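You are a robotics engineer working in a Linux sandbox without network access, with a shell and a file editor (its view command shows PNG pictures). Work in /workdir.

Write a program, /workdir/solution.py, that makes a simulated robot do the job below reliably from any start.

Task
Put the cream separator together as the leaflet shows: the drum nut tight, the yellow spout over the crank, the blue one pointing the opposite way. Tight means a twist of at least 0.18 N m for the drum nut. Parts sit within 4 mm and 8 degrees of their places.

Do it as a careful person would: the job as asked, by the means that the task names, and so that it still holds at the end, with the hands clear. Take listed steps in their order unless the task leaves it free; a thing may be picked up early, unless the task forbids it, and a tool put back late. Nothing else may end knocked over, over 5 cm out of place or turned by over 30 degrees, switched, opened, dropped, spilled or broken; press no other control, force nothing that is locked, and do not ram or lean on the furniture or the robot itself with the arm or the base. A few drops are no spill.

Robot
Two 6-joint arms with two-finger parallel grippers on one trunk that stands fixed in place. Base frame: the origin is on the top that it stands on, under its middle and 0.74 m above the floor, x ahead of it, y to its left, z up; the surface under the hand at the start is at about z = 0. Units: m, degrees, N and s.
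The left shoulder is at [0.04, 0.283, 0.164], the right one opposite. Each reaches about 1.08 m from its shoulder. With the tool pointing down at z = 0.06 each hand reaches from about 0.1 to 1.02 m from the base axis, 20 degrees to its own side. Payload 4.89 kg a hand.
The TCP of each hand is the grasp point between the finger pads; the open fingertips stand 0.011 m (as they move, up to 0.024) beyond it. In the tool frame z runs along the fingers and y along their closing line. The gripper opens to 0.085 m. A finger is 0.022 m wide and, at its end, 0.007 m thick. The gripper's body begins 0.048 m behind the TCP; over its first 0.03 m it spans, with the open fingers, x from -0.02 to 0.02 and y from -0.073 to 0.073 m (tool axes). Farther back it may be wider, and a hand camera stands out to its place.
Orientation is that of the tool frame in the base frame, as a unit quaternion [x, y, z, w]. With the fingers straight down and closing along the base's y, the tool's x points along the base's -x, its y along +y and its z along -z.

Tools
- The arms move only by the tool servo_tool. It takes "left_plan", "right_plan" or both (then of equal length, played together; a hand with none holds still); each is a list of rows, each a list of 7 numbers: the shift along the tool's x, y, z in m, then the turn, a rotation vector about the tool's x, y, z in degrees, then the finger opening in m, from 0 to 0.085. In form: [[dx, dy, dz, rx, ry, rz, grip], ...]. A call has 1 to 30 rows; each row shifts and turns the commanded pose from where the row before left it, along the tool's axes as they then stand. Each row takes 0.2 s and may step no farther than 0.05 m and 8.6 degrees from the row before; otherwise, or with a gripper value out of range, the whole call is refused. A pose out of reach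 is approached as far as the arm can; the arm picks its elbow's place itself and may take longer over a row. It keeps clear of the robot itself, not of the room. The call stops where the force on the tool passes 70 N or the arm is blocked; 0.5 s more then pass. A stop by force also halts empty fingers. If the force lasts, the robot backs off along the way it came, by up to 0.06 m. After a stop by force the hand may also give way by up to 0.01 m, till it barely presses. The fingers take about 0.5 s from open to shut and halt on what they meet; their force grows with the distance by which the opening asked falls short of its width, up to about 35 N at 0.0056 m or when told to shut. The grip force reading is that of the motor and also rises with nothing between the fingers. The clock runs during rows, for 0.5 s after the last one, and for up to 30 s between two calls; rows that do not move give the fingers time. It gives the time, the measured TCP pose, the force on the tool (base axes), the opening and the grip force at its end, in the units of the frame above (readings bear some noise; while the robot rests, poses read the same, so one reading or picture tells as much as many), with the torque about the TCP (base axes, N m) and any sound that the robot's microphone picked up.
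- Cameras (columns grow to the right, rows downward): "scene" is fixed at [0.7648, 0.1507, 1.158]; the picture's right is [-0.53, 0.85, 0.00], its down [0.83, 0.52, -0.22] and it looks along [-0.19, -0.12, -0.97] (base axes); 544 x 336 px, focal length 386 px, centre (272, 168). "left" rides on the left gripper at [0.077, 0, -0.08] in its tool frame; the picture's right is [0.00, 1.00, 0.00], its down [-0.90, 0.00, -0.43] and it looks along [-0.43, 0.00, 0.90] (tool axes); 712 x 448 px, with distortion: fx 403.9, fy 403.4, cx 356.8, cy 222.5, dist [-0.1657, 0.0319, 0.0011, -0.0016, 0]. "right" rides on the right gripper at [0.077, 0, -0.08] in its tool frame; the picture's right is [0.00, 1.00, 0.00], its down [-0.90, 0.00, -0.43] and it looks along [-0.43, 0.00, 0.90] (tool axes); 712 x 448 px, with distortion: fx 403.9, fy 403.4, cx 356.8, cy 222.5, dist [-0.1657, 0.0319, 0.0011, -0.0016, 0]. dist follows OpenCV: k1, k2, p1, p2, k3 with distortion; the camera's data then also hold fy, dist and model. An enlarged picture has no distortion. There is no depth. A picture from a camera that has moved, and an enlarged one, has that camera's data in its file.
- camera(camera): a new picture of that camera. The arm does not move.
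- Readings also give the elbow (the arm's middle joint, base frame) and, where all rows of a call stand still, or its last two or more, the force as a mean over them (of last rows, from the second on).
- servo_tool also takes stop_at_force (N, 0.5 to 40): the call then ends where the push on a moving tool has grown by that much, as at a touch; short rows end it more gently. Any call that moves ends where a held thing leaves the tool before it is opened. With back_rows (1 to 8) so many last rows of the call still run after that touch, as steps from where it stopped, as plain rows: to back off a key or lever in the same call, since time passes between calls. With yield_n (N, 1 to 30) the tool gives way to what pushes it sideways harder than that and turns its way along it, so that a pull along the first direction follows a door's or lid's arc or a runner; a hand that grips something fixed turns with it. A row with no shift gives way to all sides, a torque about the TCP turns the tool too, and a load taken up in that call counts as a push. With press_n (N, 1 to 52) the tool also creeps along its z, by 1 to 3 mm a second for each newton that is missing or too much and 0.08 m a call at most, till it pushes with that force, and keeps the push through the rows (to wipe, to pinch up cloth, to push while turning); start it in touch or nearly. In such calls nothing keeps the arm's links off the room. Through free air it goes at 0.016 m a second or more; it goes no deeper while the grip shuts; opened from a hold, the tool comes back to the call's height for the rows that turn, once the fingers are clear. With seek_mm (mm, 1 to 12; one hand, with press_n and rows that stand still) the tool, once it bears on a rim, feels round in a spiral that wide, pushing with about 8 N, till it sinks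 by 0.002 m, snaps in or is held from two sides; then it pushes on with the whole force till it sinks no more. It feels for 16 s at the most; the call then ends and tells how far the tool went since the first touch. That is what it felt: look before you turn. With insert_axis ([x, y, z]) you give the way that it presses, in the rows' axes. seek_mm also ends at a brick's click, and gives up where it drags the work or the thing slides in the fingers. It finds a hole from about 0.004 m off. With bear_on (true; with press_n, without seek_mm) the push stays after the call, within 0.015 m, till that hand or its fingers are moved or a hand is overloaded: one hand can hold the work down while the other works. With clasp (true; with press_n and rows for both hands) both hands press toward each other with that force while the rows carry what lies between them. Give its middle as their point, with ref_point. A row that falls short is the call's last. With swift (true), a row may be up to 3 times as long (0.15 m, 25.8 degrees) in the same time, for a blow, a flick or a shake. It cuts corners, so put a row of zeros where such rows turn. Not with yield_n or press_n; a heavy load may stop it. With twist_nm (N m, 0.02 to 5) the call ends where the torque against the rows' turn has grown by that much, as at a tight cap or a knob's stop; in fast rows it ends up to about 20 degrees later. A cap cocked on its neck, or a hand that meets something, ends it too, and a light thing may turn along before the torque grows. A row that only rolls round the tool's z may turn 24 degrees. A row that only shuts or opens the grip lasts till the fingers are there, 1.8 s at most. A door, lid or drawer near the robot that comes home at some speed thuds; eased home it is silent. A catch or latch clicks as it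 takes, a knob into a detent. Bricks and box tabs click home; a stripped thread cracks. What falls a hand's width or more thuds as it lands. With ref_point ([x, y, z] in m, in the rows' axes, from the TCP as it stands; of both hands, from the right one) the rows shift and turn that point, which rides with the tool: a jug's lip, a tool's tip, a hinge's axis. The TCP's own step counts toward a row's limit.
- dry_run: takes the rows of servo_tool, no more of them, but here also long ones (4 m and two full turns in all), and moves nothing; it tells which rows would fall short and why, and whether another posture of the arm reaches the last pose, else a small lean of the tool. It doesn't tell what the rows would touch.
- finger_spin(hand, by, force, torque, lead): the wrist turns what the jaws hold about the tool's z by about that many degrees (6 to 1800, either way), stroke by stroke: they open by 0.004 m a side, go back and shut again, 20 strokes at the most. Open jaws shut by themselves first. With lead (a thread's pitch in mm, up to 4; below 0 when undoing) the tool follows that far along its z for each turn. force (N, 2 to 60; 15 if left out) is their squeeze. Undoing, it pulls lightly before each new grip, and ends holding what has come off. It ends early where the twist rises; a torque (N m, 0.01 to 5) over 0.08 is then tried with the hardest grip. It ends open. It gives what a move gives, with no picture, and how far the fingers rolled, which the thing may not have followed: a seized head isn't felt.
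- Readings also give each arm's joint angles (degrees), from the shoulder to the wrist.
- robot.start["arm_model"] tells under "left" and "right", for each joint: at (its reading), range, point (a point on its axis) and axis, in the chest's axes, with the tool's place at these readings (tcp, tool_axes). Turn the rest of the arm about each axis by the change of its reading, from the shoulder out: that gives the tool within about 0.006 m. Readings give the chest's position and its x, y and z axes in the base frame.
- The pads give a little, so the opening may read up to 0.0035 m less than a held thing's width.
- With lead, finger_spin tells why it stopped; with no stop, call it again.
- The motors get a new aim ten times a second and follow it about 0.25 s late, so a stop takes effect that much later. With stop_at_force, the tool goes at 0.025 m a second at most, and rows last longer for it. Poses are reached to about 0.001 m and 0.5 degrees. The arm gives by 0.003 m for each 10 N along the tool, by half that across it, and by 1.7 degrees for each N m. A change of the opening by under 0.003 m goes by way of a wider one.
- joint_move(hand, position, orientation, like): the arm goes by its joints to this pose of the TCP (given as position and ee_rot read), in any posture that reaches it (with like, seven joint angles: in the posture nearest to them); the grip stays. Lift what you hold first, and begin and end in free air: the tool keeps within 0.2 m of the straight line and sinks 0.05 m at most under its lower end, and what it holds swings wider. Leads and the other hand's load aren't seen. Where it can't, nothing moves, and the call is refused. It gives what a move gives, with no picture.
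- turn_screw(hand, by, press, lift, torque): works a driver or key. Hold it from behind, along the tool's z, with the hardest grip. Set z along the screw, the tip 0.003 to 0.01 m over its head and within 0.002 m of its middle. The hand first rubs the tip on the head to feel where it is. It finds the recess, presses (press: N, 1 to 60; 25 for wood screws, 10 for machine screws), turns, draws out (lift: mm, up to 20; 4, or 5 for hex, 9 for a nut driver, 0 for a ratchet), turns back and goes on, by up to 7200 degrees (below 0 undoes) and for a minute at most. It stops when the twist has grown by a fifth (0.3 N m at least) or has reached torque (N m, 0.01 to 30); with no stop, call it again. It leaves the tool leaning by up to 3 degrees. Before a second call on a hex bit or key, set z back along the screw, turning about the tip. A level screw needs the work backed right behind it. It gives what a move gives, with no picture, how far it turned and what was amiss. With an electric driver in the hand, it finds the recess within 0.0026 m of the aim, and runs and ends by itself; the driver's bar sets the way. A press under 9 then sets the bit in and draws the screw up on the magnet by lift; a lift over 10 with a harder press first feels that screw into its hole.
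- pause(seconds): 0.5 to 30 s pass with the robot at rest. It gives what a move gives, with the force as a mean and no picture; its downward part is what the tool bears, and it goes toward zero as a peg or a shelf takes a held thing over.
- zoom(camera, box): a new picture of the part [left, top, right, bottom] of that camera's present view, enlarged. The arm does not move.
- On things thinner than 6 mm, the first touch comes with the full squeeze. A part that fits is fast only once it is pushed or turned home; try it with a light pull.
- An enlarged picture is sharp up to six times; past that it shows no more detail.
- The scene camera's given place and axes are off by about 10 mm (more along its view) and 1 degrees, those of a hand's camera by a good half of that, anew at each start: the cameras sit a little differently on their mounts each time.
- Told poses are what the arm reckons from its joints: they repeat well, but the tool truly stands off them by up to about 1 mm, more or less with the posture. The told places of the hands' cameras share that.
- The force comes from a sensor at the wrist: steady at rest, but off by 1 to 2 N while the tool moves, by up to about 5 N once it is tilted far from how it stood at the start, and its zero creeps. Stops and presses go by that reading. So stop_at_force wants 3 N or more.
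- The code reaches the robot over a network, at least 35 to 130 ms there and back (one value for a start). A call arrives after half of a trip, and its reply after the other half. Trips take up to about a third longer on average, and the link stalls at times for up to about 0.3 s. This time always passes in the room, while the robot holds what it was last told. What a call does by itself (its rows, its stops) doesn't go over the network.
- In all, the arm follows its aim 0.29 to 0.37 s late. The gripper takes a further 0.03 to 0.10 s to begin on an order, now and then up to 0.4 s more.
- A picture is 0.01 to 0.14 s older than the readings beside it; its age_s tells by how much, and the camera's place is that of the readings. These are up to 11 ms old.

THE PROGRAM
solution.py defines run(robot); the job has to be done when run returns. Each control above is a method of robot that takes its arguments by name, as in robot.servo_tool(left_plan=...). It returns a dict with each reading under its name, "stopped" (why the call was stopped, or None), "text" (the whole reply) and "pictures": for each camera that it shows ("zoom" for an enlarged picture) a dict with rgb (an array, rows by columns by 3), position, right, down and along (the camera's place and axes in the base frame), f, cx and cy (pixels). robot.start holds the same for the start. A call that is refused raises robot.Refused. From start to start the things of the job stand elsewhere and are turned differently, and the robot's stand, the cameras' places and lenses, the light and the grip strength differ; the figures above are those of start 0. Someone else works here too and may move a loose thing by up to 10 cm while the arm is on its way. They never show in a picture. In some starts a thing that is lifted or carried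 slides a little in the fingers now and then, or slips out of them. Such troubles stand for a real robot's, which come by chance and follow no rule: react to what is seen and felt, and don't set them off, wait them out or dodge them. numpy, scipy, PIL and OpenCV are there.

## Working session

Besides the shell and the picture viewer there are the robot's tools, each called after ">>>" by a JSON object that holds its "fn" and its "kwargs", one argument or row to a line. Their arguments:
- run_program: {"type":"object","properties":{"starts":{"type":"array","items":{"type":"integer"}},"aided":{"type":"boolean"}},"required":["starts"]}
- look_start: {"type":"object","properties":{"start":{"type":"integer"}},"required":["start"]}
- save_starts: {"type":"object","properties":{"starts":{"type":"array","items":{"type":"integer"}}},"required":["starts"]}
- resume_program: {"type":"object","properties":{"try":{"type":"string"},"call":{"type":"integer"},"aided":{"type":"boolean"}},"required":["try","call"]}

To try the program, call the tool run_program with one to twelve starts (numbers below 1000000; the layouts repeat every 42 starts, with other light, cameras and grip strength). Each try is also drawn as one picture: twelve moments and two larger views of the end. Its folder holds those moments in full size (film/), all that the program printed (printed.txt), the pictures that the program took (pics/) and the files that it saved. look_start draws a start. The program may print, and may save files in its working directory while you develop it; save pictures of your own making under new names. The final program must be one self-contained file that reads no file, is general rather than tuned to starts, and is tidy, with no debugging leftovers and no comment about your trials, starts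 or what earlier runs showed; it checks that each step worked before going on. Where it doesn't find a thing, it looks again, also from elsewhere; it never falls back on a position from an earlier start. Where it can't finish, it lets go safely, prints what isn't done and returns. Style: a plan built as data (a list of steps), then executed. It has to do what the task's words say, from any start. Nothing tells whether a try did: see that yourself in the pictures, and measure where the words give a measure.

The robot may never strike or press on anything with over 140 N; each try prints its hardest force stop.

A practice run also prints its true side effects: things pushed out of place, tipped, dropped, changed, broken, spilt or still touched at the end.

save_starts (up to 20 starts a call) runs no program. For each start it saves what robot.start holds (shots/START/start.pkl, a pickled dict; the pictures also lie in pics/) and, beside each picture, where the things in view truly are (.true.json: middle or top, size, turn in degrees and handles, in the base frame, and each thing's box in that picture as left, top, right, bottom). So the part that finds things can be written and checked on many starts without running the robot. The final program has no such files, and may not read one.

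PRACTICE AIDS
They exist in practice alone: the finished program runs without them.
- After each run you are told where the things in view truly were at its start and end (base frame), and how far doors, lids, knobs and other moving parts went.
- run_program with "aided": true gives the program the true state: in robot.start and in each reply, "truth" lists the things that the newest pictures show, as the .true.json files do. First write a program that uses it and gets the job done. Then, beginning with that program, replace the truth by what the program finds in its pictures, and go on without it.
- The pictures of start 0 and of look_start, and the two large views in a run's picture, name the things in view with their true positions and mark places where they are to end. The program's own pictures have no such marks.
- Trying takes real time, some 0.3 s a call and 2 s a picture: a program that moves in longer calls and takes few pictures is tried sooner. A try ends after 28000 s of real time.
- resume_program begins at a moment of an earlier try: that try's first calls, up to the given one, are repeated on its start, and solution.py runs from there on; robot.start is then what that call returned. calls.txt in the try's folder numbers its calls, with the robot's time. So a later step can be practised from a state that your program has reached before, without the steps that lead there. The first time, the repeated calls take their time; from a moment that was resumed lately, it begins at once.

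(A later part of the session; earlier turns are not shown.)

```bash
cd /workdir; cat dev/src/6_job.py
```

```text
# ---------------------------------------------------------------- the plan

ANY_TURN = tuple(range(0, 360, 10))


@dataclass(frozen=True)
class Step:
    """One thing to do. A part goes in along its own axis; distances are in mm before its seat."""
    action: str
    part: str = ""
    on: str = ""                # the part that carries it
    seat: tuple = (0, 0, 0)     # in the frame of that part
    start: float = 0            # from here it is aimed and goes in straight
    entry: float = 0            # here it can first touch
    release: float = 0          # here it is let go, if the fingers can't follow it all the way
    slack: float = 3.2          # it may stop this much earlier
    force: float = TOUCH
    search: float = 1.5         # this far aside its seat is felt for
    attitude: tuple = (0, 0)    # its turns about the stand's y and then its own z
    turns: tuple = ANY_TURN     # the turns in which it fits, the leaflet's first
    most_lean: float = 50       # of the fingers against its axis
    joint: str = "plain"

    @property
    def shape(self):
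        return next(shape for kind, shape in SHAPES.items() if kind in self.part)

    def __str__(self):
        return f"{self.action.replace('_', ' ')} {self.part}".strip()


CRANK = Step("fit", "crank", "shaft", (53, 0, 58.2), 45, 17.5, slack=5.5, force=7, search=3, attitude=(90, 180),
             turns=(0, 90, -90), most_lean=180, joint="shaft")
PLAN = [
    Step("survey"),
    Step("make_room"),
    Step("fit", "drum base", "stand", (0, 0, 99.5), 45, 14, most_lean=0, joint="square"),
    *[Step("fit", f"disc {n + 1}", "drum base", (0, 0, 24 + 4.7 * n), 95 - 5 * n, 43.5 - 5 * n, release=2.5)
      for n in range(4)],
    Step("fit", "hood", "drum base", (0, 0, 24.5), 95, 20),
    Step("fit", "nut", "drum base", (0, 0, 68.5), 40, 12.5, release=12, slack=2.5, most_lean=0, joint="thread"),
    Step("fit", "blue spout", "stand", (0, 0, 100), 95, 6, attitude=(0, 180), turns=(0,)),
    Step("lay_ready", "crank"),
    Step("fit", "yellow spout", "blue spout", (0, 0, 32.2), 65, 6, turns=(0,)),
    Step("fit", "chamber", "yellow spout", (0, 0, 32.2), 45, 6),
    Step("fit", "float", "chamber", (0, 0, 25), 50, 14, release=2.5),
    Step("fit", "bowl", "chamber", (0, 0, 50.4), 35, 6),
    CRANK,
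    Step("inspect"),
]
CLOSING = [Step("empty_hands"), Step("put_leaflet_back"), Step("stand_clear")]
FITS = [step for step in PLAN if step.action == "fit"]

SEARCH_ORDER = ("bowl", "spout", "chamber", "hood", "drum base", "disc", "float", "crank", "nut")
SURVEY_BOXES, WHOLE_PICTURE = ([0, 0, 440, 277], [272, 0, 712, 277]), [0, 0, 712, 448]
THREAD_PITCH, NUT_TORQUE = 2.0, 0.28
LEAFLET_THICKNESS = 3 * MM
TOLERANCE = 4 * MM
MOST_ATTEMPTS = 9


# ---------------------------------------------------------------- finding things

class Scout:
    """Both arms as bearers of cameras. One of them, `arm`, works at a time while the other is parked."""

    def __init__(self, robot):
        self.bench, readings = Bench(), dict(robot.start)
        self.arms = [Arm(robot, hand, readings, self.bench) for hand in HANDS]
        self.parts = {step.part: Thing(step.part, step.shape) for step in FITS}
        self.bench.loose = list(self.parts.values())
        self.stand = Thing("stand", SHAPES["stand"])
        self.leaflet_home, self.tower_lost = None, False

    def park(self, arm, drawn_back=False):
        """Out to the side if the leaflet leaves room for that, else drawn back with the camera toward the leaflet."""
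        place, leaflet = shift([0.45, 0.52 * arm.side, 0.40]) @ DOWN, self.bench.leaflet
        if drawn_back or leaflet.pose is None or arm.brushes([place], leaflet, 0.01):
            place = shift([0.28, 0.28 * arm.side, 0.42]) @ turn(Z, -90 * arm.side) @ DOWN
        if np.linalg.norm((arm.pose - place)[:3, 3]) > 0.02:
            try:
                arm.travel(place, WIDE_OPEN)
            except Setback:
                arm.escape(place)

    def stand_clear(self, _=None):
        for arm in sorted(self.arms, key=lambda arm: arm is not self.arm):
            self.park(arm, drawn_back=True)

    def use(self, arm):
        self.park(self.arms[1 - self.arms.index(arm)])
        self.arm = arm
        return arm

    def overview(self, arm, aside=0.0):
        views = []
        for ahead in (0.40, 0.61):
            poses = (shift([x, (0.25 + aside) * arm.side, 0.39]) @ DOWN for x in np.arange(ahead, 0.3, -0.02))
            if (pose := next((pose for pose in poses if arm.fits(pose, WIDE_OPEN, 0.03)), None)) is not None:
                self.use(arm).travel(pose, WIDE_OPEN)
                views += [arm.snap(region) for region in SURVEY_BOXES]
        return views

    def look_round(self, arm, target, points, margin, distance=0.235):
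        """Pictures of points around a target, from three sides."""
        for yaw, slant in ((-80, 38), (0, 22), (80, 32)):
            poses = (arm.viewpoint(target, yaw * arm.side, distance + more, slant) for more in np.arange(0, 0.2, 0.03))
            if (pose := next((pose for pose in poses if arm.fits(pose, WIDE_OPEN, 0.025)), None)) is not None:
                self.use(arm).travel(pose, WIDE_OPEN)
                yield arm.look(points, margin)

    def find_stand(self, arm):
        """Finds the stand with one hand's camera and calibrates that camera on it; gives the pictures."""
        for aside in (0.0, -0.08, 0.06):
            views = self.overview(arm, aside)
            guesses = [self.stand.at(shift([x, y, BOARD_TOP])) for x in (0.42, 0.54, 0.66) for y in (-0.12, 0, 0.12)]
            self.stand.pose = best_of(guesses, views, 0.06, 4 * MM).pose
            self.bench.tower = [self.stand]
            views += self.look_round(arm, carry(self.stand.pose, 0.1 * Z), self.stand.skin, 0.025)
            score = calibrate(arm.camera, self.stand, [view for view in views if view.shows(self.stand.middle)])
            note("calibrated", arm.hand, round(score, 2), self.stand)  #DEV
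            if score > 0.45:
                return views
        raise Setback("the stand is nowhere to be seen")

    def orient_stand(self, views):
        """The square spindle gives the stand's turn up to a quarter, the crank shaft tells which quarter."""
        def evidence(kind, yaw):
            ratio, shown = likeness(Thing(kind, SHAPES[kind], self.stand.pose @ turn(Z, yaw)), views, [self.stand])
            return (ratio - FAINT) * shown

        square_yaw = max(range(0, 90, 3), key=lambda yaw: evidence("spindle", yaw))
        yaws = [square_yaw + quarter + more for quarter in range(0, 360, 90) for more in range(-4, 5)]
        note("quarters", np.array([max(evidence("shaft", yaw) for yaw in yaws[k:k + 9]) for k in range(0, 36, 9)]))  #DEV
        self.stand.pose = self.stand.pose @ turn(Z, max(yaws, key=lambda yaw: evidence("shaft", yaw)))
        self.bench.tower += [Thing(kind, SHAPES[kind], self.stand.pose) for kind in ("spindle", "shaft")]
        fit(self.bench.tower, views, self.stand.pose, (*LEVEL, 2), (0.5, 0.5, 0.2), reaches=(1, 0.7, 0.4))

    def find_leaflet(self):
        """Draws both arms back and looks for the leaflet from there, then from higher up."""
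        self.stand_clear()
        for rise in (0.0, 0.06, 0.12):
            for arm in self.arms if rise else ():
                arm.move(shift(0.06 * Z) @ arm.pose @ turn(Z, -8 * arm.side))
            if self.bench.find_leaflet([arm.snap(WHOLE_PICTURE) for arm in self.arms]):
                return True
        return False

    def survey(self, _):
        right, left = (self.find_stand(arm) for arm in self.arms[::-1])
        self.orient_stand([view for view in right + left if view.shows(self.stand.middle)])
        if self.find_leaflet():
            self.leaflet_home = self.bench.leaflet.pose
        views = right[:4] + left[:4]
        self.bench.find_board(views)
        note("stand", self.stand, "board", self.bench.board)  #DEV
        for part in sorted(self.parts.values(), key=lambda part: SEARCH_ORDER.index(part.kind)):
            if self.bench.search(part, views) and part.kind == "disc" and part.pose[2, 3] > BOARD_TOP + PEG_LIFT / 2:
                self.bench.fixtures.append(Thing("peg", PEG, shift([*part.pose[:2, 3], BOARD_TOP])))

    def refind_tower(self):
        """Looks for the separator anew, and moves what is known of it to where it is."""
        tower = self.bench.tower
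        top = [thing for thing in tower if thing.shape.radius > 0.06][-1]
        views = [view for arm in self.arms for view in self.overview(arm)]
        displacement = scan(top, views, 0.12, 3 * MM)[1].pose @ inverse(top.pose)
        for thing in tower:
            thing.pose = displacement @ thing.pose
        views = list(self.look_round(self.arm, top.middle, np.vstack([top.skin, self.stand.skin]), 0.02))
        self.bench.line_up_tower(views)
        if top is self.stand:
            self.bench.tower = [self.stand]
            self.orient_stand(views)
            self.bench.tower += tower[3:]
        self.tower_lost = False

    def look_for(self, part, seat_of):
        """Looks for a part from one place after another: near where it was last known, then everywhere."""
        def on_table(**where):
            return any(self.bench.search(part, views, fallen=fallen, **where) for fallen in (False, True))

        def on_tower():
            skin = part.at(seat_of()).skin
            around = list(self.look_round(self.arm, skin.mean(0), skin, 0.04))
            self.bench.line_up_tower(around)
            return self.bench.search_tower(part, seat_of(), around)

        hint, part.hint, views = part.hint, None, []
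        near_tower = hint is not None and hint[2] > 0.06 and np.linalg.norm((hint - self.stand.middle)[:2]) < 0.15
        if near_tower and on_tower():
            return
        if hint is not None:
            spot = np.array([*hint[:2], 0.03])
            arm = self.arm if self.arm.side * spot[1] > -0.1 else self.arms[int(spot[1] < 0)]
            for view in self.look_round(arm, spot, spot[None], 0.14, distance=0.33):
                views.append(view)
                if len(views) > 1 and on_table(near=spot, reach=0.13):
                    return
        for aside in (0.0, 0.1, -0.12):
            views += [view for arm in self.arms for view in self.overview(arm, aside)]
            if on_table() or not aside and not near_tower and on_tower():
                return
        raise Setback(f"the {part.name} is nowhere to be seen")

    def confirm(self, part, views):
        """Refits a loose part, which the last of the pictures has to show about where it was."""
        others = self.bench.things(but=part)
        guess = scan(part, views[-1:], 6 * MM, 1 * MM, others)[1]
        self.bench.polish(guess, views, others)
        note("glance", part.name, round(likeness(guess, views[-1:], others)[0], 2), delta(part.pose, guess.pose))  #DEV
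        if likeness(guess, views[-1:], others)[0] < (SURE if np.linalg.norm(guess.middle - part.middle) > 1.5 * MM else FAINT):
            raise Setback(f"the {part.name} is not where it was")
        part.pose = guess.pose

    def refit_load(self, view):
        """Finds how the load now sits in the fingers; gives it in the base frame."""
        arm, others = self.arm, self.bench.things()
        expected, trials = arm.load.at(arm.pose @ arm.load.pose), []
        pads = arm.pose @ shift(0.012 * Z)
        for slide, angles in ((2, [0]), (12, range(-36, 37, 3))):
            guess = best_of([expected.turned(pads[:3, 1], angle, pads[:3, 3]) for angle in angles], [view], slide * MM,
                            1 * MM, others, axes=(pads[:3, 0], pads[:3, 2]))
            fit([guess], [view], pads, (1.5, 4, 1.5), (1.5, 1.5, 1), others, reaches=(2, 1.5, 1, 0.6, 0.4))
            trials.append((likeness(guess, [view], others)[0] - 0.05 * len(trials), guess))
            if trials[-1][0] > 0.55:
                break
        score, held = max(trials, key=lambda trial: trial[0])
        note("load", held.name, np.array([t[0] for t in trials]), delta(arm.load.pose, inverse(arm.pose) @ held.pose, tool=True))  #DEV
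        if score < 0.2:
            raise Setback(f"the {held.name} doesn't show as it should in the fingers")
        arm.load.pose = inverse(arm.pose) @ held.pose
        return held

    def sight_shaft(self):
        """Looks at the shaft past either side of the load, to find it as the arm in this posture sees it."""
        arm, shaft, views = self.arm, self.bench.named("shaft"), []
        middle, others = arm.pose, self.bench.things(but=shaft)
        for aside in (-0.026, 0.026):
            if arm.fits(pose := middle @ shift(aside * Y), arm.gap, 2 * MM):
                arm.move(pose)
                views.append(arm.look(shaft.skin, 0.01))
        arm.move(middle)
        guess = scan(shaft.at(self.stand.pose), views, 4 * MM, 0.5 * MM, others, axes=(shaft.pose[:3, 1], Z))[1]
        fit([guess], views, guess.pose, (*LEVEL, 0.01), (1, 2, 2), others, reaches=(1, 0.7, 0.4))
        note("shaft", np.array(likeness(guess, views, others)), delta(np.eye(4), inverse(self.stand.pose) @ guess.pose))  #DEV
        if certainty(guess, views, others) > SURE:
            shaft.pose = guess.pose

    def refit_tower(self, view, carrier, part):
        """Lines the separator up with a picture: all of it, then the part that is to carry the next one."""
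        tower = self.bench.tower
        before = carrier.pose  #DEV
        centre = np.array([*self.stand.pose[:2, 3], carrier.middle[2]])
        touch_up(tower, view, centre, (*LEVEL, 0.15), 1.2, 0.4, [part], (2.5, 1.5, 0.8, 0.4))
        if carrier in self.parts.values():
            touch_up([carrier], view, carrier.pose[:3, 3], (0.4, 0.4, 0.1), 0.4, 0.2, [*tower, part], (1, 0.6, 0.4))
        seen = np.array([likeness(thing, [view], [*tower, part]) for thing in tower])
        note("tower", carrier.name, seen[tower.index(carrier)], "all %.2f of %.2f" % (seen[:, 0] @ seen[:, 1] / (seen[:, 1].sum() + 1e-6), seen[:, 1].sum()), delta(before, carrier.pose))  #DEV
        self.tower_lost = seen[:, 1].sum() > 0.3 and seen[:, 0] @ seen[:, 1] < FAINT * seen[:, 1].sum()
        if self.tower_lost:
            raise Setback("the separator is not where it was")


# ---------------------------------------------------------------- doing the job

class Job(Scout):
    """The actions of the plan."""

    def __init__(self, robot):
        super().__init__(robot)
        self.nut_tight = False

    # ------------------------------------------------------------ the leaflet

    def slide_leaflet(self, place):
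        """Pinches the leaflet's top edge and slides it to a place."""
        leaflet = self.bench.leaflet
        for _ in range(5):
            off = inverse(place) @ leaflet.pose
            if np.linalg.norm(off[:3, 3]) < 0.02 and np.linalg.norm(rotation_vector(off)) < 4:
                return
            self.stand_clear()
            arm = self.arm = self.arms[int(leaflet.pose[1, 3] + place[1, 3] > 0)]
< truncated lines 285-334 >
...)
        if np.linalg.norm((part.pose @ move.grip - arm.pose)[:3, 3]) > 0.7 * MM:
            arm.feel(part.pose @ move.grip, slow_at=(0,))
        arm.grip(part, move.hold.width * MM)
        note("gripped", part.name, round(arm.gap * 1000, 1))  #DEV
        part.pose = None

    def lift(self):
        self.arm.move(way_out(self.arm.pose), pace=0.015)

    def release(self, part):
        part.pose = self.arm.pose @ self.arm.load.pose
        self.arm.let_go()
        self.arm.withdraw()

    def put_down(self, part, goal):
        arm = self.arm
        arm.travel(way_out(goal) @ inverse(arm.load.pose))
        with suppress(Setback):
            self.refit_load(arm.look(carry(arm.pose, arm.load.skin), 0.012))
        if arm.room(goal @ inverse(arm.load.pose), arm.spread) > 0:
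            arm.move(way_out(goal) @ inverse(arm.load.pose))
        arm.feel(shift(-(LIFT + 6 * MM) * Z) @ arm.pose, slow_at=(0, 6 * MM))
        self.release(part)
        self.confirm(part, [arm.look(part.skin, 0.015)])

    def transfer(self, part, move):
        self.take(part, move)
        self.lift()
        self.put_down(part, move.goal)

    def empty_hands(self, _=None):
        """Whatever the working hand holds is put down on a free place, or else lowered until it rests and let go."""
        arm = self.arm
        with suppress(Setback):
            arm.call("pause", seconds=0.5)
            if arm.load:
                part, grip = self.parts[arm.load.name], inverse(arm.load.pose)
                for attitudes in (USUAL.get(part.kind, UPRIGHT), FALLEN[part.kind][::-1]):
                    for _, place in ranked(arm, self.bench.free_places(part, attitudes), grip):
                        if arm.room(place @ grip, arm.spread) > 0 and not arm.brushes([place @ grip], self.bench.leaflet):
                            return self.put_down(part, place)
        if arm.opening == 0:
            arm.load = None
            if arm.gap > 1.2 * MM:
                arm.feel(shift(-arm.pose[2, 3] * Z) @ arm.pose)
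            arm.let_go()
        if arm.fits(arm.pose @ shift(-HOVER * Z), arm.gap, 0.0):
            arm.withdraw()

    def persist(self, step, attempt):
        """Makes attempts at a step until it is done. After a setback the hand is emptied and the part looked for."""
        part = self.parts[step.part]
        planner = Planner(self.arms, self.bench, part)
        for _ in range(MOST_ATTEMPTS):
            if part.pose is None:
                self.look_for(part, lambda: self.seat(step))
            try:
                if attempt(step, part, planner):
                    return
            except Setback as setback:
                print(f"Setback: {setback}.")
                note("SETBACK", setback)  #DEV
                planner.blame()
                hint = self.arm.pose[:3, 3] if part.pose is None else part.middle
                held = self.arm.load is not None
                part.pose = None
                self.empty_hands()
                part.hint = self.arm.pose[:3, 3] * [1, 1, 0] if held and not self.arm.load else hint
                if self.tower_lost:
                    self.refind_tower()
        raise Setback(f"the {part.name} could not be brought to its place")

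    # ------------------------------------------------------------ fitting a part

    def seat(self, step):
        """The pose of a step's part in its seat, upright with the stand and centred where it enters."""
        rotation = (self.stand.pose @ turn(Y, step.attitude[0]) @ turn(Z, step.attitude[1]))[:3, :3]
        out = rotation[:, 2] * step.entry * MM
        entry = carry(self.bench.named(step.on).pose, np.array(step.seat) * MM + self.stand.pose[:3, :3].T @ out)
        return frame(rotation, entry - out)

    def seats(self, step):
        seat = self.seat(step) @ shift(step.release * MM * Z)
        return [(LAST_RESORT if yaw and step.turns != ANY_TURN else 0.0, seat @ turn(Z, yaw)) for yaw in step.turns]

    def misfit(self, step, part):
        """How far (mm) and by what angle a part is off its seat."""
        off = inverse(self.seat(step)) @ part.pose
        angles = [tilt_of(off)] if is_round(part) else [np.linalg.norm(rotation_vector(turn(Z, -yaw) @ off)) for yaw in step.turns]
        return np.linalg.norm(off[:3, 3]) / MM, min(angles)

    def in_seat(self, step, part):
        distance, angle = self.misfit(step, part)
        return distance < 3.3 and angle < 6

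    def look_at_seat(self, step, part):
        carrier = self.bench.named(step.on).skin
        return self.arm.look(np.vstack([part.skin, carrier[carry(inverse(self.seat(step)), carrier)[:, 2] > -0.02]]), 0.008)

    def tool_at(self, seat, out):
        return seat @ shift(out * MM * Z) @ inverse(self.arm.load.pose)

    def aim(self, step, spin):
        """Looks at the load and its seat and lines them up; gives the seat."""
        arm = self.arm
        for _ in range(3):
            view = self.look_at_seat(step, arm.load.at(arm.pose @ arm.load.pose))
            self.refit_tower(view, self.bench.named(step.on), self.refit_load(view))
            seat = self.seat(step) @ spin
            off_axis = np.hypot(*arm.load.middle[:2]) > 1.5 * MM or tilt_of(DOWN @ arm.load.pose) > 4
            if arm.room(self.tool_at(seat, step.release), arm.gap) < -1.5 * MM or step.joint == "thread" and off_axis:
                raise Setback(f"the {step.part} has shifted too far in the fingers")
            change = inverse(arm.pose) @ self.tool_at(seat, step.start)
            arm.move(self.tool_at(seat, step.start))
            if np.linalg.norm(change[:3, 3]) < 5 * MM and np.linalg.norm(rotation_vector(change)) < 5:
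                break
        return seat

    def push_in(self, step, seat):
        """Feels the load toward a seat; gives how far out (mm) it stays."""
        arm = self.arm
        goal = step.release if step.release and step.joint != "thread" else step.release - step.slack
        stopped = arm.feel(self.tool_at(seat, goal), step.force, slow_at=(0, (step.release - goal) * MM, (step.entry - goal) * MM))
        note("push", step.part, bool(stopped), "out %.1f" % ((inverse(seat) @ arm.pose @ arm.load.pose)[2, 3] / MM), arm.readings[f"{arm.hand}_contact_force"])  #DEV
        return (inverse(seat) @ arm.pose @ arm.load.pose)[2, 3] / MM

    def has_swung(self, step):
        """Whether the load has given way by turning in the fingers, as one held off its axis does when it misses."""
        arm, before = self.arm, self.arm.load.pose
        try:
            self.refit_load(self.look_at_seat(step, arm.load.at(arm.pose @ before)))
            return np.linalg.norm(rotation_vector(inverse(before) @ arm.load.pose)) > 11
        except Setback:
            return True
        finally:
            arm.load.pose = before

    def insert(self, step, spin):
        """Aims and pushes; where that misses, feels around for the seat: in turns for a square, else in shifts."""
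        arm = self.arm
        arm.travel(self.tool_at(self.seat(step) @ spin, step.start))
        for reach in (0, 1.5, step.search):
            seat, back = self.aim(step, spin), step.entry + 3
            trials = [shift(offset) for offset in sorted(lattice(reach * MM, 1.5 * MM), key=np.linalg.norm)]
            if step.joint == "square":
                trials = [turn(Z, yaw + 2 * reach) for yaw in range(-45, 45, 9)]
            for trial in trials:
                if len(trials) > 1 and (trial is not trials[0] or step.joint == "square"):
                    arm.move(self.tool_at(seat @ trial, back))
                out = self.push_in(step, seat @ trial)
                if out < step.release + step.slack:
                    if step.joint != "shaft" or not self.has_swung(step):
                        return
                    break
                back = max(step.entry, out) + 3
                arm.move(self.tool_at(seat @ trial, back), pace=0.012)
            arm.move(self.tool_at(seat, step.start), pace=0.012)
        raise Setback(f"the {step.part} won't go into its seat")

    def tighten(self, part):
        arm = self.arm
        part.pose, arm.load, arm.opening = arm.pose @ arm.load.pose, None, arm.spread
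        for _ in range(5):
            stopped = arm.call("finger_spin", hand=arm.hand, by=1800, force=25, torque=NUT_TORQUE, lead=THREAD_PITCH)
            note("spin", arm.readings["fingers rolled"], arm.pose[:3, 3] * 1000)  #DEV
            if stopped:
                self.nut_tight = "torque asked for" in stopped
                break
        if not self.nut_tight:
            raise Setback("the nut turns without getting tight")
        arm.let_go()
        arm.withdraw()

    def check_seat(self, step, part):
        """Looks where a part that was let go in its seat has come to rest."""
        part.pose = frame(part.pose[:3, :3], self.seat(step)[:3, 3]) if not is_round(part) else self.seat(step)
        view = self.look_at_seat(step, part)
        self.refit_tower(view, self.bench.named(step.on), part)
        touch_up([part], view, part.pose[:3, 3], (1.5, 1.5, 0.05 if is_round(part) else 2), 1.5, 1.5, self.bench.tower,
                 (2.5, 1.5, 1, 0.6, 0.4))
        note("seated", part.name, round(likeness(part, [view], self.bench.tower)[0], 2), delta(np.eye(4), inverse(self.seat(step)) @ part.pose))  #DEV
        if likeness(part, [view], self.bench.tower)[0] < SURE or not self.in_seat(step, part):
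            raise Setback(f"the {part.name} doesn't show in its seat")

    def try_to_fit(self, step, part, planner):
        """One move toward a part's seat; tells whether it is in."""
        if self.in_seat(step, part) and (step.joint != "thread" or self.nut_tight):
            return True
        move = planner.decide(self.seats(step), stages_for(part), step)
        if not move.final:
            self.transfer(part, move)
            return False
        off = inverse(self.seat(step)) @ part.pose
        on_thread = step.joint == "thread" and np.hypot(*off[:2, 3]) < 2 * MM and abs(off[2, 3]) < (step.entry + 1.5) * MM
        self.take(part, move)
        if not on_thread:
            self.lift()
            self.insert(step, frame((inverse(self.seat(step)) @ move.goal)[:3, :3]))
        if step.joint == "thread":
            self.nut_tight = False
            self.tighten(part)
        else:
            self.release(part)
        self.check_seat(step, part)
        return True

    def fit(self, step):
        self.persist(step, self.try_to_fit)
        self.bench.loose.remove(self.parts[step.part])
        self.bench.tower.append(self.parts[step.part])

    # ------------------------------------------------------------ the crank, and the end

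    @contextmanager
    def as_if_complete(self):
        """For a moment, the bench is taken to be as it will be when only the crank is left."""
        bench, tower, loose = self.bench, self.bench.tower, self.bench.loose
        bench.tower, bench.loose = list(tower), []
        for step in FITS:
            if self.parts[step.part] in loose and step is not CRANK:
                bench.tower.append(self.parts[step.part].at(self.seat(step)))
        try:
            yield
        finally:
            bench.tower, bench.loose = tower, loose

    def try_to_lay_ready(self, step, part, planner):
        places = [(-REGRIP, part.pose), *self.bench.free_places(part, as_it_lies(part))]
        places += [(REGRIP, pose) for _, pose in self.bench.free_places(part, PROPPED)]
        for _ in range(6):
            with self.as_if_complete():
                source = planner.choose(places, self.seats(step), step).source
            if source is None or source is part.pose:
                break
            try:
                move = planner.decide([(0.0, source)], (as_it_lies(part),))
            except Setback:
                places = [place for place in places if not np.allclose(place[1][:3, :3], source[:3, :3])]
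                continue
            self.transfer(part, move)
            return move.final
        return True

    def lay_ready(self, _):
        """Moves the crank to where one move can fit it later, when the separator is too tall to reach over."""
        self.persist(CRANK, self.try_to_lay_ready)

    def look_over(self):
        """Looks at the finished separator from three sides; gives how far each part that shows is from its place."""
        tower, places = self.bench.tower, {}
        points = np.vstack([thing.skin for thing in tower])
        views = list(self.look_round(self.arm, points.mean(0), points, 0.01, distance=0.36))
        fit(tower[:3], views, self.stand.pose, (*LEVEL, 1), (2, 2, 0.4), tower[3:], reaches=(2.5, 1.5, 0.8, 0.4))
        for step in FITS:
            places[step.part] = self.seat(step)[:3, 3]
            self.parts[step.part].pose = frame(self.parts[step.part].pose[:3, :3], places[step.part])
        offsets = {}
        for name, part in self.parts.items():
            if likeness(part, views, tower)[1] > 0.6:
                part.pose = scan(part, views, 8 * MM, 1 * MM, tower)[1].pose
                fit([part], views, part.pose, (1, 1, 0.05 if is_round(part) else 2), (1.5, 1.5, 1.5), tower)
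                offsets[name] = part.pose[:3, 3] - places[name]
                note("inspect", name, np.array(likeness(part, views, tower)), offsets[name] / MM)  #DEV
                if likeness(part, views, tower)[0] < FAINT:
                    raise Setback(f"the {name} no longer shows in its seat")
        return offsets

    def nudge(self, part, way):
        """Takes hold of a part where it sits and slides it a little."""
        self.take(part, Planner(self.arms, self.bench, part).decide(alike(part, part.pose), ()))
        self.arm.feel(shift(way) @ self.arm.pose, slow_at=(0,))
        self.release(part)

    def inspect(self, _):
        """The play of the joints adds up toward the bowl; drawing that to the middle brings the rest along."""
        offsets = self.look_over()
        for _ in range(3):
            if np.linalg.norm(aside := offsets.get("bowl", 0) * (X + Y)) < 2 * MM:
                break
            self.nudge(self.parts["bowl"], -aside)
            offsets = self.look_over()
        if astray := [name for name, offset in offsets.items() if np.linalg.norm(offset) > TOLERANCE]:
            raise Setback(f"not quite in place: {', '.join(astray)}")


def run(robot):
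    job, not_done = Job(robot), []
    for steps in (PLAN, *([step] for step in CLOSING)):
        steps = dev_start(robot, job, steps)  #DEV
        for number, step in enumerate(steps):
            dev_checkpoint(robot, job, step)  #DEV
            try:
                getattr(job, step.action)(step)
            except Setback as setback:
                not_done.append(f"{', '.join(map(str, steps[number:]))} ({setback})")
                break
    print(f"Not done: {'; '.join(not_done)}." if not_done else "The cream separator is put together.")
```

>>> {"fn": "resume_program", "kwargs": {
  "try": "017_start1",
  "call": 309
}}

```text
start 1: the program ran to its end; ended at 927 s after 1 calls; force stops 0; side effects: sep crank is still touched; picture: runs/019_start1/film.png
truly, at the start (base frame, m): separator stand middle [0.431, -0.034, 0.071], turned -90.0 degrees; drum base middle [0.481, 0.097, 0.055], turned 156.0 degrees; cone disc middle [0.596, 0.081, 0.028], turned 90.0 degrees; cone disc middle [0.596, 0.161, 0.028], turned 90.0 degrees; cone disc middle [0.597, 0.241, 0.028], turned 90.0 degrees; cone disc middle [0.597, 0.321, 0.028], turned 90.0 degrees; drum hood middle [0.383, 0.142, 0.036], turned -26.0 degrees; skim milk spout middle [0.419, -0.258, 0.033], turned -90.0 degrees; cream spout middle [0.518, -0.354, 0.033], turned 90.0 degrees; float chamber middle [0.659, -0.201, 0.042], turned 10.0 degrees; milk float middle [0.633, -0.458, 0.028], turned -72.0 degrees; separator milk bowl middle [0.413, 0.308, 0.046], turned 180.0 degrees; separator crank middle [0.626, -0.056, 0.023], turned 90.0 degrees; drum nut middle [0.605, -0.379, 0.021], turned 63.0 degrees; separator board middle [0.52, -0.054, 0.019], turned 90.0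 degrees; cream separator leaflet middle [0.213, -0.14, 0.133], turned 91.0 degrees
truly, at the end (base frame, m): separator stand middle [0.431, -0.034, 0.071], turned -90.0 degrees; skim milk spout middle [0.431, 0.001, 0.133], turned 90.0 degrees; cream spout middle [0.43, -0.07, 0.165], turned -90.0 degrees; float chamber middle [0.43, -0.037, 0.206], turned 29.0 degrees; separator milk bowl middle [0.43, -0.038, 0.26], turned 130.0 degrees; separator crank middle [0.43, -0.161, 0.089], turned 7.0 degrees; separator board middle [0.52, -0.054, 0.019], turned 90.0 degrees; cream separator leaflet middle [0.21, 0.078, 0.133], turned 90.0 degrees
Traceback (most recent call last):
  File "solution.py", line 1953, in run
    try: _run(rec)
         ~~~~^^^^^
  File "solution.py", line 1881, in run
    job, not_done = Job(robot), []
                    ~~~^^^^^^^
  File "solution.py", line 1531, in __init__
    super().__init__(robot)
    ~~~~~~~~~~~~~~~~^^^^^^^
  File "solution.py", line 1329, in __init__
    self.arms = [Arm(robot, hand, readings, self.bench) for hand in HANDS]
                 ~~~^^^^^^^^^^^^^^^^^^^^^^^^^^^^^^^^^^^
  File "solution.py", line 882, in __init__
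    self.lens, self.camera = readings["pictures"][hand], Camera()
                             ~~~~~~~~~~~~~~~~~~~~^^^^^^
KeyError: 'left'

REAL 2 s, in calls 0 s
```

```bash
cd /workdir; cat dev/src/4_arm.py; sed -n 283,336p dev/src/6_job.py
```

```text
# ---------------------------------------------------------------- the arm

WIDE_OPEN = 0.085
TOUCH = 5.0
HOVER = 0.06
CROSS_OVER = 0.22
SWEEP_HEIGHT = 0.105
FOREARM_RADIUS, UPPER_ARM_RADIUS = 0.05, 0.057


class Kinematics:
    """Closed-form kinematics of one arm with its elbow up; the right arm is the left one's mirror image."""

    def __init__(self, hand, model, chest):
        self.mirror = np.diag([1.0, 1.0 if hand == "left" else -1.0, 1.0, 1.0])
        points = carry(self.mirror, np.array(model["point"]) + chest)
        tcp = carry(self.mirror, np.array(model["tcp"]) + chest)
        across = heading(90 - model["at"][0])
        in_plane = lambda v: np.linalg.norm(v - across * (v @ across))
        self.base = points[0]
        self.upper, self.fore = in_plane(points[3] - points[1]), in_plane(points[4] - points[3])
        self.shoulder_side, self.elbow_side, self.wrist_side = ((points[[1, 3, 5]] - self.base) @ across)
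        roll_axis = carry(self.mirror, model["axis"][5])
        self.wrist = abs((tcp - points[5]) @ roll_axis)
        self.tool = np.linalg.norm(np.cross(tcp - points[5], roll_axis))
        self.limits = np.delete(np.array(model["range"]), 2, 0)

    def forward(self, q):
        """The tool's pose and the line of the arm's links, from the shoulder to the wrist."""
        across = heading(90 - q[0])
        lean = lambda degrees: heading(-q[0], 90 - degrees)
        elbow = self.base + self.upper * lean(q[1])
        bend = elbow + self.fore * lean(q[1] + q[2])
        roll_axis = lean(q[1] + q[2] - q[3] + 90)
        wrist = bend + self.wrist_side * across + self.wrist * roll_axis
        tool = frame(np.stack([roll_axis, across, np.cross(roll_axis, across)], 1), wrist)
        tool = tool @ turn(X, q[4] - 90) @ turn(Z, q[5]) @ DOWN @ shift(self.tool * Z)
        links = [self.base + self.shoulder_side * across, elbow + self.shoulder_side * across,
                 elbow + self.elbow_side * across, bend + self.elbow_side * across,
                 bend + self.wrist_side * across, wrist]
        return self.mirror @ tool @ self.mirror, carry(self.mirror, links)

    def solve(self, poses):
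        """Joint angles for one or many poses; NaN where there are none well away from limits and singular postures."""
        dot = lambda a, b: (a * b).sum(-1)
        poses = self.mirror @ poses @ self.mirror
        sideways, pointing = poses[..., :3, 0], poses[..., :3, 2]
        wrist = poses[..., :3, 3] - self.tool * pointing - self.base
        spread = np.maximum(np.hypot(wrist[..., 0], wrist[..., 1]), abs(self.wrist_side))
        pan = np.arctan2(wrist[..., 1], wrist[..., 0]) - np.arcsin(self.wrist_side / spread)
        ahead, across = (np.cos(angle)[..., None] * X + np.sin(angle)[..., None] * Y for angle in (pan, pan + np.pi / 2))
        roll = np.arccos(np.clip(-dot(pointing, across), -1, 1))
        roll_axis = unit(np.cross(pointing, across))
        bend = wrist - self.wrist * roll_axis
        cosine = (dot(bend, ahead) ** 2 + bend[..., 2] ** 2 - self.upper ** 2 - self.fore ** 2) / (2 * self.upper * self.fore)
        elbow = np.arccos(np.clip(cosine, -1, 1))
        lift = np.arctan2(dot(bend, ahead), bend[..., 2]) - np.arctan2(self.fore * np.sin(elbow), self.upper + self.fore * cosine)
        pitch, lowest = lift + elbow + np.arctan2(roll_axis[..., 2], dot(roll_axis, ahead)), np.radians(self.limits[3, 0])
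        spin = np.arctan2(dot(sideways, np.cross(pointing, roll_axis)), -dot(sideways, roll_axis))
        q = np.degrees(np.stack([-pan, lift, elbow, (pitch - lowest) % (2 * np.pi) + lowest, roll, spin], -1))
        sound = (spread > 1.5 * abs(self.wrist_side)) & (np.abs(cosine) < 0.975) & (np.abs(q[..., 4] - 90) < 76)
        sound &= ((q > self.limits[:, 0] + 4) & (q < self.limits[:, 1] - 4)).all(-1)
        return np.where(sound[..., None], q, np.nan)


def straight(a, b):
    return lambda share: between(a, b, share)


def paced(curve, pace=0.046, turn_pace=8.2):
    """Poses along a curve, no farther apart than the paces, with a gentle start and end."""
    ticks = np.linspace(0, 1, 25)
    poses = [curve(tick) for tick in ticks]
    steps = [inverse(a) @ b for a, b in zip(poses, poses[1:])]
    effort = np.cumsum([0] + [max(np.linalg.norm(step[:3, 3]) / pace, np.linalg.norm(rotation_vector(step)) / turn_pace)
                              for step in steps])
    if effort[-1] < 0.25:
        return poses[-1:]
    count = np.arange(1, int(effort[-1]) + 4)
    speed = np.minimum(np.minimum(count, count[::-1]), 3)
    return [curve(tick) for tick in np.interp(np.cumsum(speed) / speed.sum() * effort[-1], effort, ticks)]


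def beads(corners, count=6):
    return np.vstack([np.linspace(a, b, count) for a, b in zip(corners, corners[1:])])


class Arm:
    """One arm with its gripper and camera. `load` is what it holds, posed in the tool's frame."""

    def __init__(self, robot, hand, readings, bench):
        self.robot, self.hand, self.readings, self.bench = robot, hand, readings, bench
        self.side = 1 if hand == "left" else -1
        self.kinematics = Kinematics(hand, readings["arm_model"][hand], np.array(readings["chest position"]))
        self.lens, self.camera = readings["pictures"][hand], Camera()
        self.opening = self.spread = WIDE_OPEN
        self.load, self.least_gap = None, 0.0

    @property
    def pose(self):
        rotation = Rotation.from_quat(self.readings[f"{self.hand}_ee_rot"]).as_matrix()
        return frame(rotation, self.readings[f"{self.hand}_position"])

    @property
    def gap(self):
        return float(np.clip(self.readings[f"{self.hand}_finger_gap"], 0, WIDE_OPEN))

    def outline(self, gap, load):
        return np.vstack([gripper_shape(gap).skin, HOUSING.skin, *([load.skin] if load else [])])

    def room(self, pose, gap, load=None, but=None):
        """How far the hand, its load and the forearm stay from everything on the bench; -1 if out of reach."""
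        joints = self.kinematics.solve(pose)
        if np.isnan(joints[0]) or self.side * pose[1, 3] < -CROSS_OVER:
            return -1.0
        forearm = beads([*self.kinematics.forward(joints)[1][2:], carry(pose, -0.125 * Z)])
        return min(self.bench.clearance(carry(pose, self.outline(gap, load)), but),
                   self.bench.clearance(forearm, but, 2 * FOREARM_RADIUS) - FOREARM_RADIUS)

    def brushes(self, poses, leaflet, margin=0.0):
        """Whether the upper arm would meet the leaflet in any of these poses."""
        return leaflet.pose is not None and any(
            leaflet.distance(beads(self.kinematics.forward(joints)[1][:2], 24)).min() < UPPER_ARM_RADIUS + margin
            for joints in self.kinematics.solve(np.array(poses)) if not np.isnan(joints[0]))

    def fits(self, pose, gap, margin):
        return Pathfinder(self, gap, self.load).clear([pose], margin)

    def strain(self, poses):
        """How awkward poses are: wrist turned far, tool leaning, arm stretched, hand across the middle. NaN if out of reach."""
        _, _, elbow, _, roll, spin = self.kinematics.solve(poses).T
        lean = np.degrees(np.arccos(np.clip(-poses[:, 2, 2], -1, 1)))
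        wrist = (spin / 120) ** 2 + ((roll - 90) / 65) ** 4 + (lean / 45) ** 2
        return 0.4 * wrist + (18 / elbow) ** 2 + np.maximum(0.0, -self.side * poses[:, 1, 3]) / 0.2

    def call(self, control, **arguments):
        try:
            self.readings.update(getattr(self.robot, control)(**arguments))
        except self.robot.Refused as refusal:
            raise Setback(f"a move was refused: {refusal}") from None
        note("call", control, self.readings["stopped"], self.readings[f"{self.hand}_contact_force"]) if self.readings["stopped"] and "changed by as much" not in self.readings["stopped"] else 0  #DEV
        [note("TEXT", l) for l in self.readings["text"].split("\n") if not l.startswith(("left", "right", "chest", "time_s", "stopped", "fingers rolled", "strokes"))]  #DEV
        if self.load and self.gap < self.least_gap:
            name, self.load = self.load.name, None
            raise Setback(f"the {name} left the fingers")
        return self.readings["stopped"]

    def follow(self, poses, **options):
        """Moves through the poses, one row each; gives the reason if it was stopped."""
        steps = [inverse(a) @ b for a, b in zip([self.pose, *poses], poses)]
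        rows = [[*step[:3, 3].tolist(), *rotation_vector(step).tolist(), self.opening] for step in steps]
        for first in range(0, len(rows), 30):
            if stopped := self.call("servo_tool", **{f"{self.hand}_plan": rows[first:first + 30]}, **options):
                return stopped
        return None

    def run_along(self, curves, pace=0.046):
        poses = [pose for curve in curves if not np.allclose(curve(0), curve(1)) for pose in paced(curve, pace)]
        if stopped := self.follow(poses + [curves[-1](1)] * 2):
            raise Setback(f"the {self.hand} arm was stopped: {stopped}")

    def move(self, goal, pace=0.025):
        self.run_along([straight(self.pose, goal)], pace)

    def feel(self, goal, force=TOUCH, slow_at=()):
        """Goes straight toward a goal until it touches something, slowly at these distances (m) before it."""
        start, poses = self.pose, []
        left = length = max(np.linalg.norm(goal[:3, 3] - start[:3, 3]), 1e-6)
        while left > 0:
            left -= 1.5 * MM if any(-3 * MM < left - spot < 7 * MM for spot in slow_at) else 5 * MM
            poses.append(between(start, goal, min(1.0, 1 - left / length)))
        return self.follow(poses + poses[-1:] * 2, stop_at_force=force)

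    def travel(self, goal, opening=None):
        """Goes to a goal over everything in between, opening the fingers to a new width on the way."""
        gap = self.gap if opening is None else max(self.gap, opening)
        if not (legs := Pathfinder(self, gap, self.load).route(self.pose, goal)):
            raise Setback(f"the {self.hand} arm has no clear way")
        self.opening = self.opening if opening is None else opening
        self.run_along(legs)

    def escape(self, goal):
        """From a posture that no route leads out of: feels its way up, then goes to a goal by its joints."""
        self.feel(shift(max(0.0, 0.4 - self.pose[2, 3]) * Z) @ self.pose)
        self.call("joint_move", hand=self.hand, position=goal[:3, 3].tolist(),
                  orientation=Rotation.from_matrix(goal[:3, :3]).as_quat().tolist(),
                  like=np.insert(self.kinematics.solve(goal), 2, 0.0).tolist())

    def withdraw(self):
        self.move(self.pose @ shift(-HOVER * Z), pace=0.02)

    def set_fingers(self, opening):
        self.opening = opening
        self.call("servo_tool", **{f"{self.hand}_plan": [[0, 0, 0, 0, 0, 0, opening]]})

    def grip(self, part, width):
        self.spread = self.opening
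        self.set_fingers(0.0)
        if abs(self.gap - width) > min(3 * MM, 0.6 * width):
            raise Setback(f"the fingers closed to {self.gap / MM:.0f} mm on the {part.name}")
        self.load, self.least_gap = part.at(inverse(self.pose) @ part.pose), max(self.gap - 5 * MM, self.gap / 2)

    def let_go(self):
        self.load = None
        self.set_fingers(self.spread)

    def snap(self, region):
        picture = self.robot.zoom(camera=self.hand, box=[int(edge) for edge in region])["pictures"]["zoom"]
        return View(picture, self.camera, self.pose[:3, 3], self.gap, self.load)

    def look(self, points, margin):
        """An enlarged picture of these points and a margin around them."""
        size, (k1, k2) = np.array(self.lens["rgb"].shape[1::-1]), self.lens["dist"][:2]
        local = carry(inverse(self.pose @ self.camera.mount), points)
        depth = np.maximum(local[:, 2:], 0.03)
        rays = np.vstack([(local[:, :2] + sign * margin) / depth for sign in (-1, 1)])
        spread = (rays ** 2).sum(1, keepdims=True)
        pixels = rays * (1 + k1 * spread + k2 * spread ** 2) * self.lens["f"] + [self.lens["cx"], self.lens["cy"]]
        low, high = np.clip(pixels.min(0), 0, size), np.clip(pixels.max(0), 0, size)
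        span = size * max(((high - low) / size).max(), 1 / 4)
        corner = np.clip((low + high - span) / 2, 0, size - span)
        return self.snap([*corner, *(corner + span)])

    def viewpoint(self, target, yaw, distance, slant):
        """The upright tool pose whose camera sees a target from a distance, slanting from the vertical."""
        pose = turn(Z, yaw) @ DOWN
        eye = target + distance * heading(yaw + 180, 90 - slant)
        return shift(eye - carry(pose, self.camera.mount[:3, 3])) @ pose


@dataclass
class Pathfinder:
    """Finds clear ways for an arm with a certain opening and load; `but` is a thing that won't be in the way."""
    arm: Arm
    gap: float
    load: Thing = None
    but: Thing = None
    mind_leaflet: bool = True

    def room(self, pose):
        return self.arm.room(pose, self.gap, self.load, self.but)

    def clear(self, poses, margin):
        return (all(self.room(pose) > margin for pose in poses)
                and not (self.mind_leaflet and self.arm.brushes(poses, self.arm.bench.leaflet)))

    def margin_at(self, pose):
        return np.clip(self.room(pose) - 2 * MM, -4 * MM, 6 * MM)

    def swing(self, a, b):
        kinematics = self.arm.kinematics
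        first, last = kinematics.solve(a), kinematics.solve(b)
        return lambda share: kinematics.forward(first + share * (last - first))[0]

    def ways_out(self, pose, floor, open_margin):
        """Ways from a pose into the open, each as a corner at or beside it and the poses straight above that."""
        margin, outline = self.margin_at(pose), self.arm.outline(self.gap, self.load)
        directions = [-pose[:3, 2], *(heading(azimuth, 20) for azimuth in range(0, 360, 45))]
        for aside in [0 * Z] + [length * direction for length in (0.05, 0.11) for direction in directions]:
            corner = shift(aside) @ pose
            if self.clear(paced(straight(pose, corner), 0.015), margin):
                column = (shift(rise * Z) @ corner for rise in np.arange(0, 0.6 - corner[2, 3], 0.025))
                column = [above for above in takewhile(lambda above: self.clear([above], margin), column)
                          if carry(above, outline)[:, 2].min() > floor and self.room(above) > open_margin]
                if column:
                    yield corner, column

    def route(self, start, goal):
        """The legs of the lowest clear way to a goal: up, a swing of the joints, down. None if there is none."""
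        far = np.linalg.norm((goal - start)[:2, 3]) > 0.05
        floor, margin = (SWEEP_HEIGHT, 0.022) if far else (-1.0, min(self.margin_at(start), self.margin_at(goal)))
        simplest = lambda ways: list(islice(ways, 1))
        highest = lambda ways: sorted(ways, key=lambda way: -way[1][-1][2, 3])[:4]
        for select in (simplest, highest):
            outs, ins = (select(self.ways_out(pose, floor, margin)) for pose in (start, goal))
            for (first, rise), (last, descent) in product(outs, ins):
                for level in np.arange(min(rise[0][2, 3], descent[0][2, 3]), max(rise[-1][2, 3], descent[-1][2, 3]) + 0.02, 0.04):
                    up, over = (min(column, key=lambda pose: abs(pose[2, 3] - level)) for column in (rise, descent))
                    if self.clear(paced(self.swing(up, over), 0.02, 6), margin):
                        return [straight(start, first), straight(first, up), self.swing(up, over),
                                straight(over, last), straight(last, goal)]
        return None
            self.stand_clear()
            arm = self.arm = self.arms[int(leaflet.pose[1, 3] + place[1, 3] > 0)]
            grip = LEAFLET_LEAN @ shift([-LEAFLET_THICKNESS / 2, 0.07 * arm.side, 0.299]) @ turn(Z, -90 * arm.side) @ DOWN
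            try:
                arm.travel(leaflet.pose @ grip @ shift(-HOVER * Z), 0.06)
                if arm.feel(leaflet.pose @ grip):
                    raise Setback("the fingers met something on their way to the leaflet")
                arm.grip(leaflet, LEAFLET_THICKNESS)
                arm.move(place @ grip, pace=0.012)
            except Setback as setback:
                print(f"Setback: {setback}.")
                note("SETBACK", setback)  #DEV
            if arm.load:
                leaflet.pose = arm.pose @ arm.load.pose
            arm.let_go()
            arm.withdraw()
            if not self.find_leaflet():
                raise Setback("the leaflet is nowhere to be seen")
        raise Setback("the leaflet could not be moved")

    def make_room(self, _):
        """Slides the leaflet to the middle, between the upper arms."""
        if self.leaflet_home is not None:
            self.slide_leaflet(self.bench.place_for_leaflet(0.0))

    def make_way(self, arm, poses):
        """Slides the leaflet aside if the upper arm would brush it in any of these poses."""
        leaflet = self.bench.leaflet
        if arm.brushes(poses, leaflet, 5 * MM):
            for aside in (0.0, 0.04, 0.08, 0.12):
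                place = self.bench.place_for_leaflet(-arm.side * aside)
                if not arm.brushes(poses, leaflet.at(place), 0.02):
                    break
            self.slide_leaflet(place)

    def put_leaflet_back(self, _):
        if self.leaflet_home is not None:
            self.slide_leaflet(self.leaflet_home)

    # ------------------------------------------------------------ taking and putting down

    def take(self, part, move):
        """Goes to a part, looking twice on the way, and grips it."""
        self.make_way(move.arm, move.poses)
        arm, part.pose = self.use(move.arm), move.source
        arm.travel(part.pose @ move.grip @ shift(-HOVER * Z), move.hold.opening)
        views = [arm.look(part.skin, 0.015)]
        self.confirm(part, views)
        arm.move(part.pose @ move.grip @ shift(-(HOVER - 0.015) * Z))
        if arm.feel(part.pose @ move.grip, slow_at=(0,)):
            raise Setback(f"the fingers met something on their way to the {part.name}")
        self.confirm(part, views + [arm.look(part.skin, 0.01)])
        if np.linalg.norm((part.pose @ move.grip - arm.pose)[:3, 3]) > 0.7 * MM:
            arm.feel(part.pose @ move.grip, slow_at=(0,))
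```

```bash
cd /workdir; cat dev/rec.py; tail -3 solution.py; ls runs/017_start1 runs/019_start1; tail -5 runs/019_start1/calls.txt; sed -n 300,315p runs/017_start1/calls.txt | cut -c1-200
```

```text
# ================= dev recorder (not part of the final program)
import pickle as _pickle, time as _time, traceback as _tb, os as _os
np.set_printoptions(precision=2, suppress=True, linewidth=220)
_R = [None]
def desc(T): return 'None' if T is None else '%s t%.1f y%.1f' % ((T[:3, 3] * 1000).round(1), tilt_of(T), np.degrees(np.arctan2(T[1, 0], T[0, 0])))
def delta(A, B, tool=False):
    return 'd%s r%s' % (((B - A)[:3, 3] * 1000).round(1), rotation_vector(B @ inverse(A)).round(1))
def note(*a):
    r = _R[0]
    line = '%3d %3.0fs ' % (len(r.log) - 1, r.now) + ' '.join((x.name + ' ' + desc(x.pose)) if isinstance(x, Thing) else str(x) for x in a)
    r.notes.append(line); open('notes.txt', 'a').write(line + '\n')
class Recorder:
    def __init__(s, robot):
        s._r = robot; s.start = robot.start; s.Refused = robot.Refused; s.log = [('start', {}, s._slim(robot.start))]; s.t0 = _time.time(); s.inside = 0.; s.now = 0; s.notes = []; s.states = {}; s.job = None
    def _slim(s, r):
        r = dict(r); r['pictures'] = {k: {**{a: b for a, b in v.items() if a != 'rgb'}, 'png': cv2.imencode('.jpg', v['rgb'], [1, 97, cv2.IMWRITE_JPEG_SAMPLING_FACTOR, cv2.IMWRITE_JPEG_SAMPLING_FACTOR_444])[1]} for k, v in r.get('pictures', {}).items()}
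        return r
    def __getattr__(s, name):
        def call(**kw):
            t = _time.time(); r = getattr(s._r, name)(**kw); s.inside += _time.time() - t; s.now = r.get('time_s', s.now)
            s.log.append((name, kw, s._slim(r)))
            if s.job and name == 'zoom': s.states[len(s.log) - 1] = _state(s.job)
            return r
        return call
    def save(s):
        _pickle.dump(s.log, open('log.pkl', 'wb')); _pickle.dump(s.states, open('states.pkl', 'wb')); print('REAL %.0f s, in calls %.0f s' % (_time.time() - s.t0, s.inside))
def _state(job):
    b = job.bench; T = lambda L: [(t.name, t.kind, None if t.pose is None else t.pose.copy()) for t in L]
    return dict(board=b.board.pose.copy(), fixtures=T(b.fixtures), tower=T(b.tower), loose=T(b.loose), arm=job.arm.hand, home=job.leaflet_home, tight=job.nut_tight,
                arms=[(a.camera.mount.copy(), a.opening, a.load and T([a.load])[0]) for a in job.arms])
def _restore(job, s):
    b = job.bench; b.board.pose = s['board']; b.leaflet.pose = s['fixtures'][0][2]; job.leaflet_home = s['home']; job.nut_tight = s['tight']
    b.fixtures = [b.leaflet] + [Thing(n, PEG, p) for n, k, p in s['fixtures'][1:]]
    def get(n, k, p):
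        t = job.stand if n == 'stand' else job.parts.get(n) or Thing(n, SHAPES[k]); t.pose = p; return t
    b.tower = [get(*t) for t in s['tower']]; b.loose = [get(*t) for t in s['loose']]
    for a, (m, o, l) in zip(job.arms, s['arms']):
        a.camera.mount = m; a.opening = a.spread = o
        if a.hand == s['arm']: job.arm = a
def dev_start(robot, job, steps):
    robot.job = job
    if steps is not PLAN: return steps
    if robot.resumed:
        _restore(job, _pickle.load(open(f'/workdir/runs/{RESUME[0]}/states.pkl', 'rb'))[RESUME[2] if len(RESUME) > 2 else RESUME[1]]); steps = steps[[str(t) for t in steps].index(RESUME[1]):]
        for t in job.bench.things(): u, _, w = np.linalg.svd(t.pose[:3, :3]); t.pose = frame(u @ w, t.pose[:3, 3])
        if len(RESUME) > 3: G = {**globals(), **locals()}; exec(RESUME[3], G); return steps if not G.get('STOP') else _stop()
    if ONLY: steps = [t for t in steps if str(t) in ONLY or t.action in ('survey', 'make_room')]
    return steps
def _stop(): raise SystemError('experiment over')
def dev_checkpoint(robot, job, step):
    robot.states[str(step)] = _state(job); note('==== STEP', step)
_run = run
def run(robot):
    rec = _R[0] = Recorder(robot)
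    rec.resumed = robot.start.get('time_s', 1) > 0.5
    if rec.resumed:
        s0 = _pickle.load(open(f'/workdir/runs/{RESUME[0]}/log.pkl', 'rb'))
        first = dict(s0[0][2]); first['pictures'] = {k: dict(v, rgb=np.zeros((448, 712, 3))) for k, v in first['pictures'].items()}
        rec.start = {**first, **robot.pause(seconds=.5), 'pictures': first['pictures']}
    try: _run(rec)
    except Exception: print(_tb.format_exc()[-900:])
    finally: rec.save()
    finally: rec.save()
ONLY = None
RESUME = ('017_start1','fit crank',43,'exec(open("/workdir/dev/exp.txt").read()); exec(open("/workdir/dev/x1.py").read())')
runs/017_start1:
calls.txt
film
film.png
log.pkl
notes.txt
pics
printed.txt
solution.py
states.pkl

runs/019_start1:
calls.txt
film
film.png
log.pkl
pics
printed.txt
solution.py
states.pkl
306 917.0 s servo_tool
307 924.1 s servo_tool
308 926.2 s servo_tool
309 926.4 s zoom
310 927.5 s pause
300 906.4 s zoom
301 908.3 s servo_tool
302 912.1 s servo_tool
303 912.2 s zoom
304 913.6 s servo_tool
305 914.9 s servo_tool
306 917.0 s servo_tool
307 924.1 s servo_tool
308 926.2 s servo_tool
309 926.4 s zoom
310 928.0 s servo_tool
311 930.7 s servo_tool
312 932.5 s servo_tool
313 934.7 s servo_tool
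314 934.8 s zoom
315 936.4 s servo_tool
```

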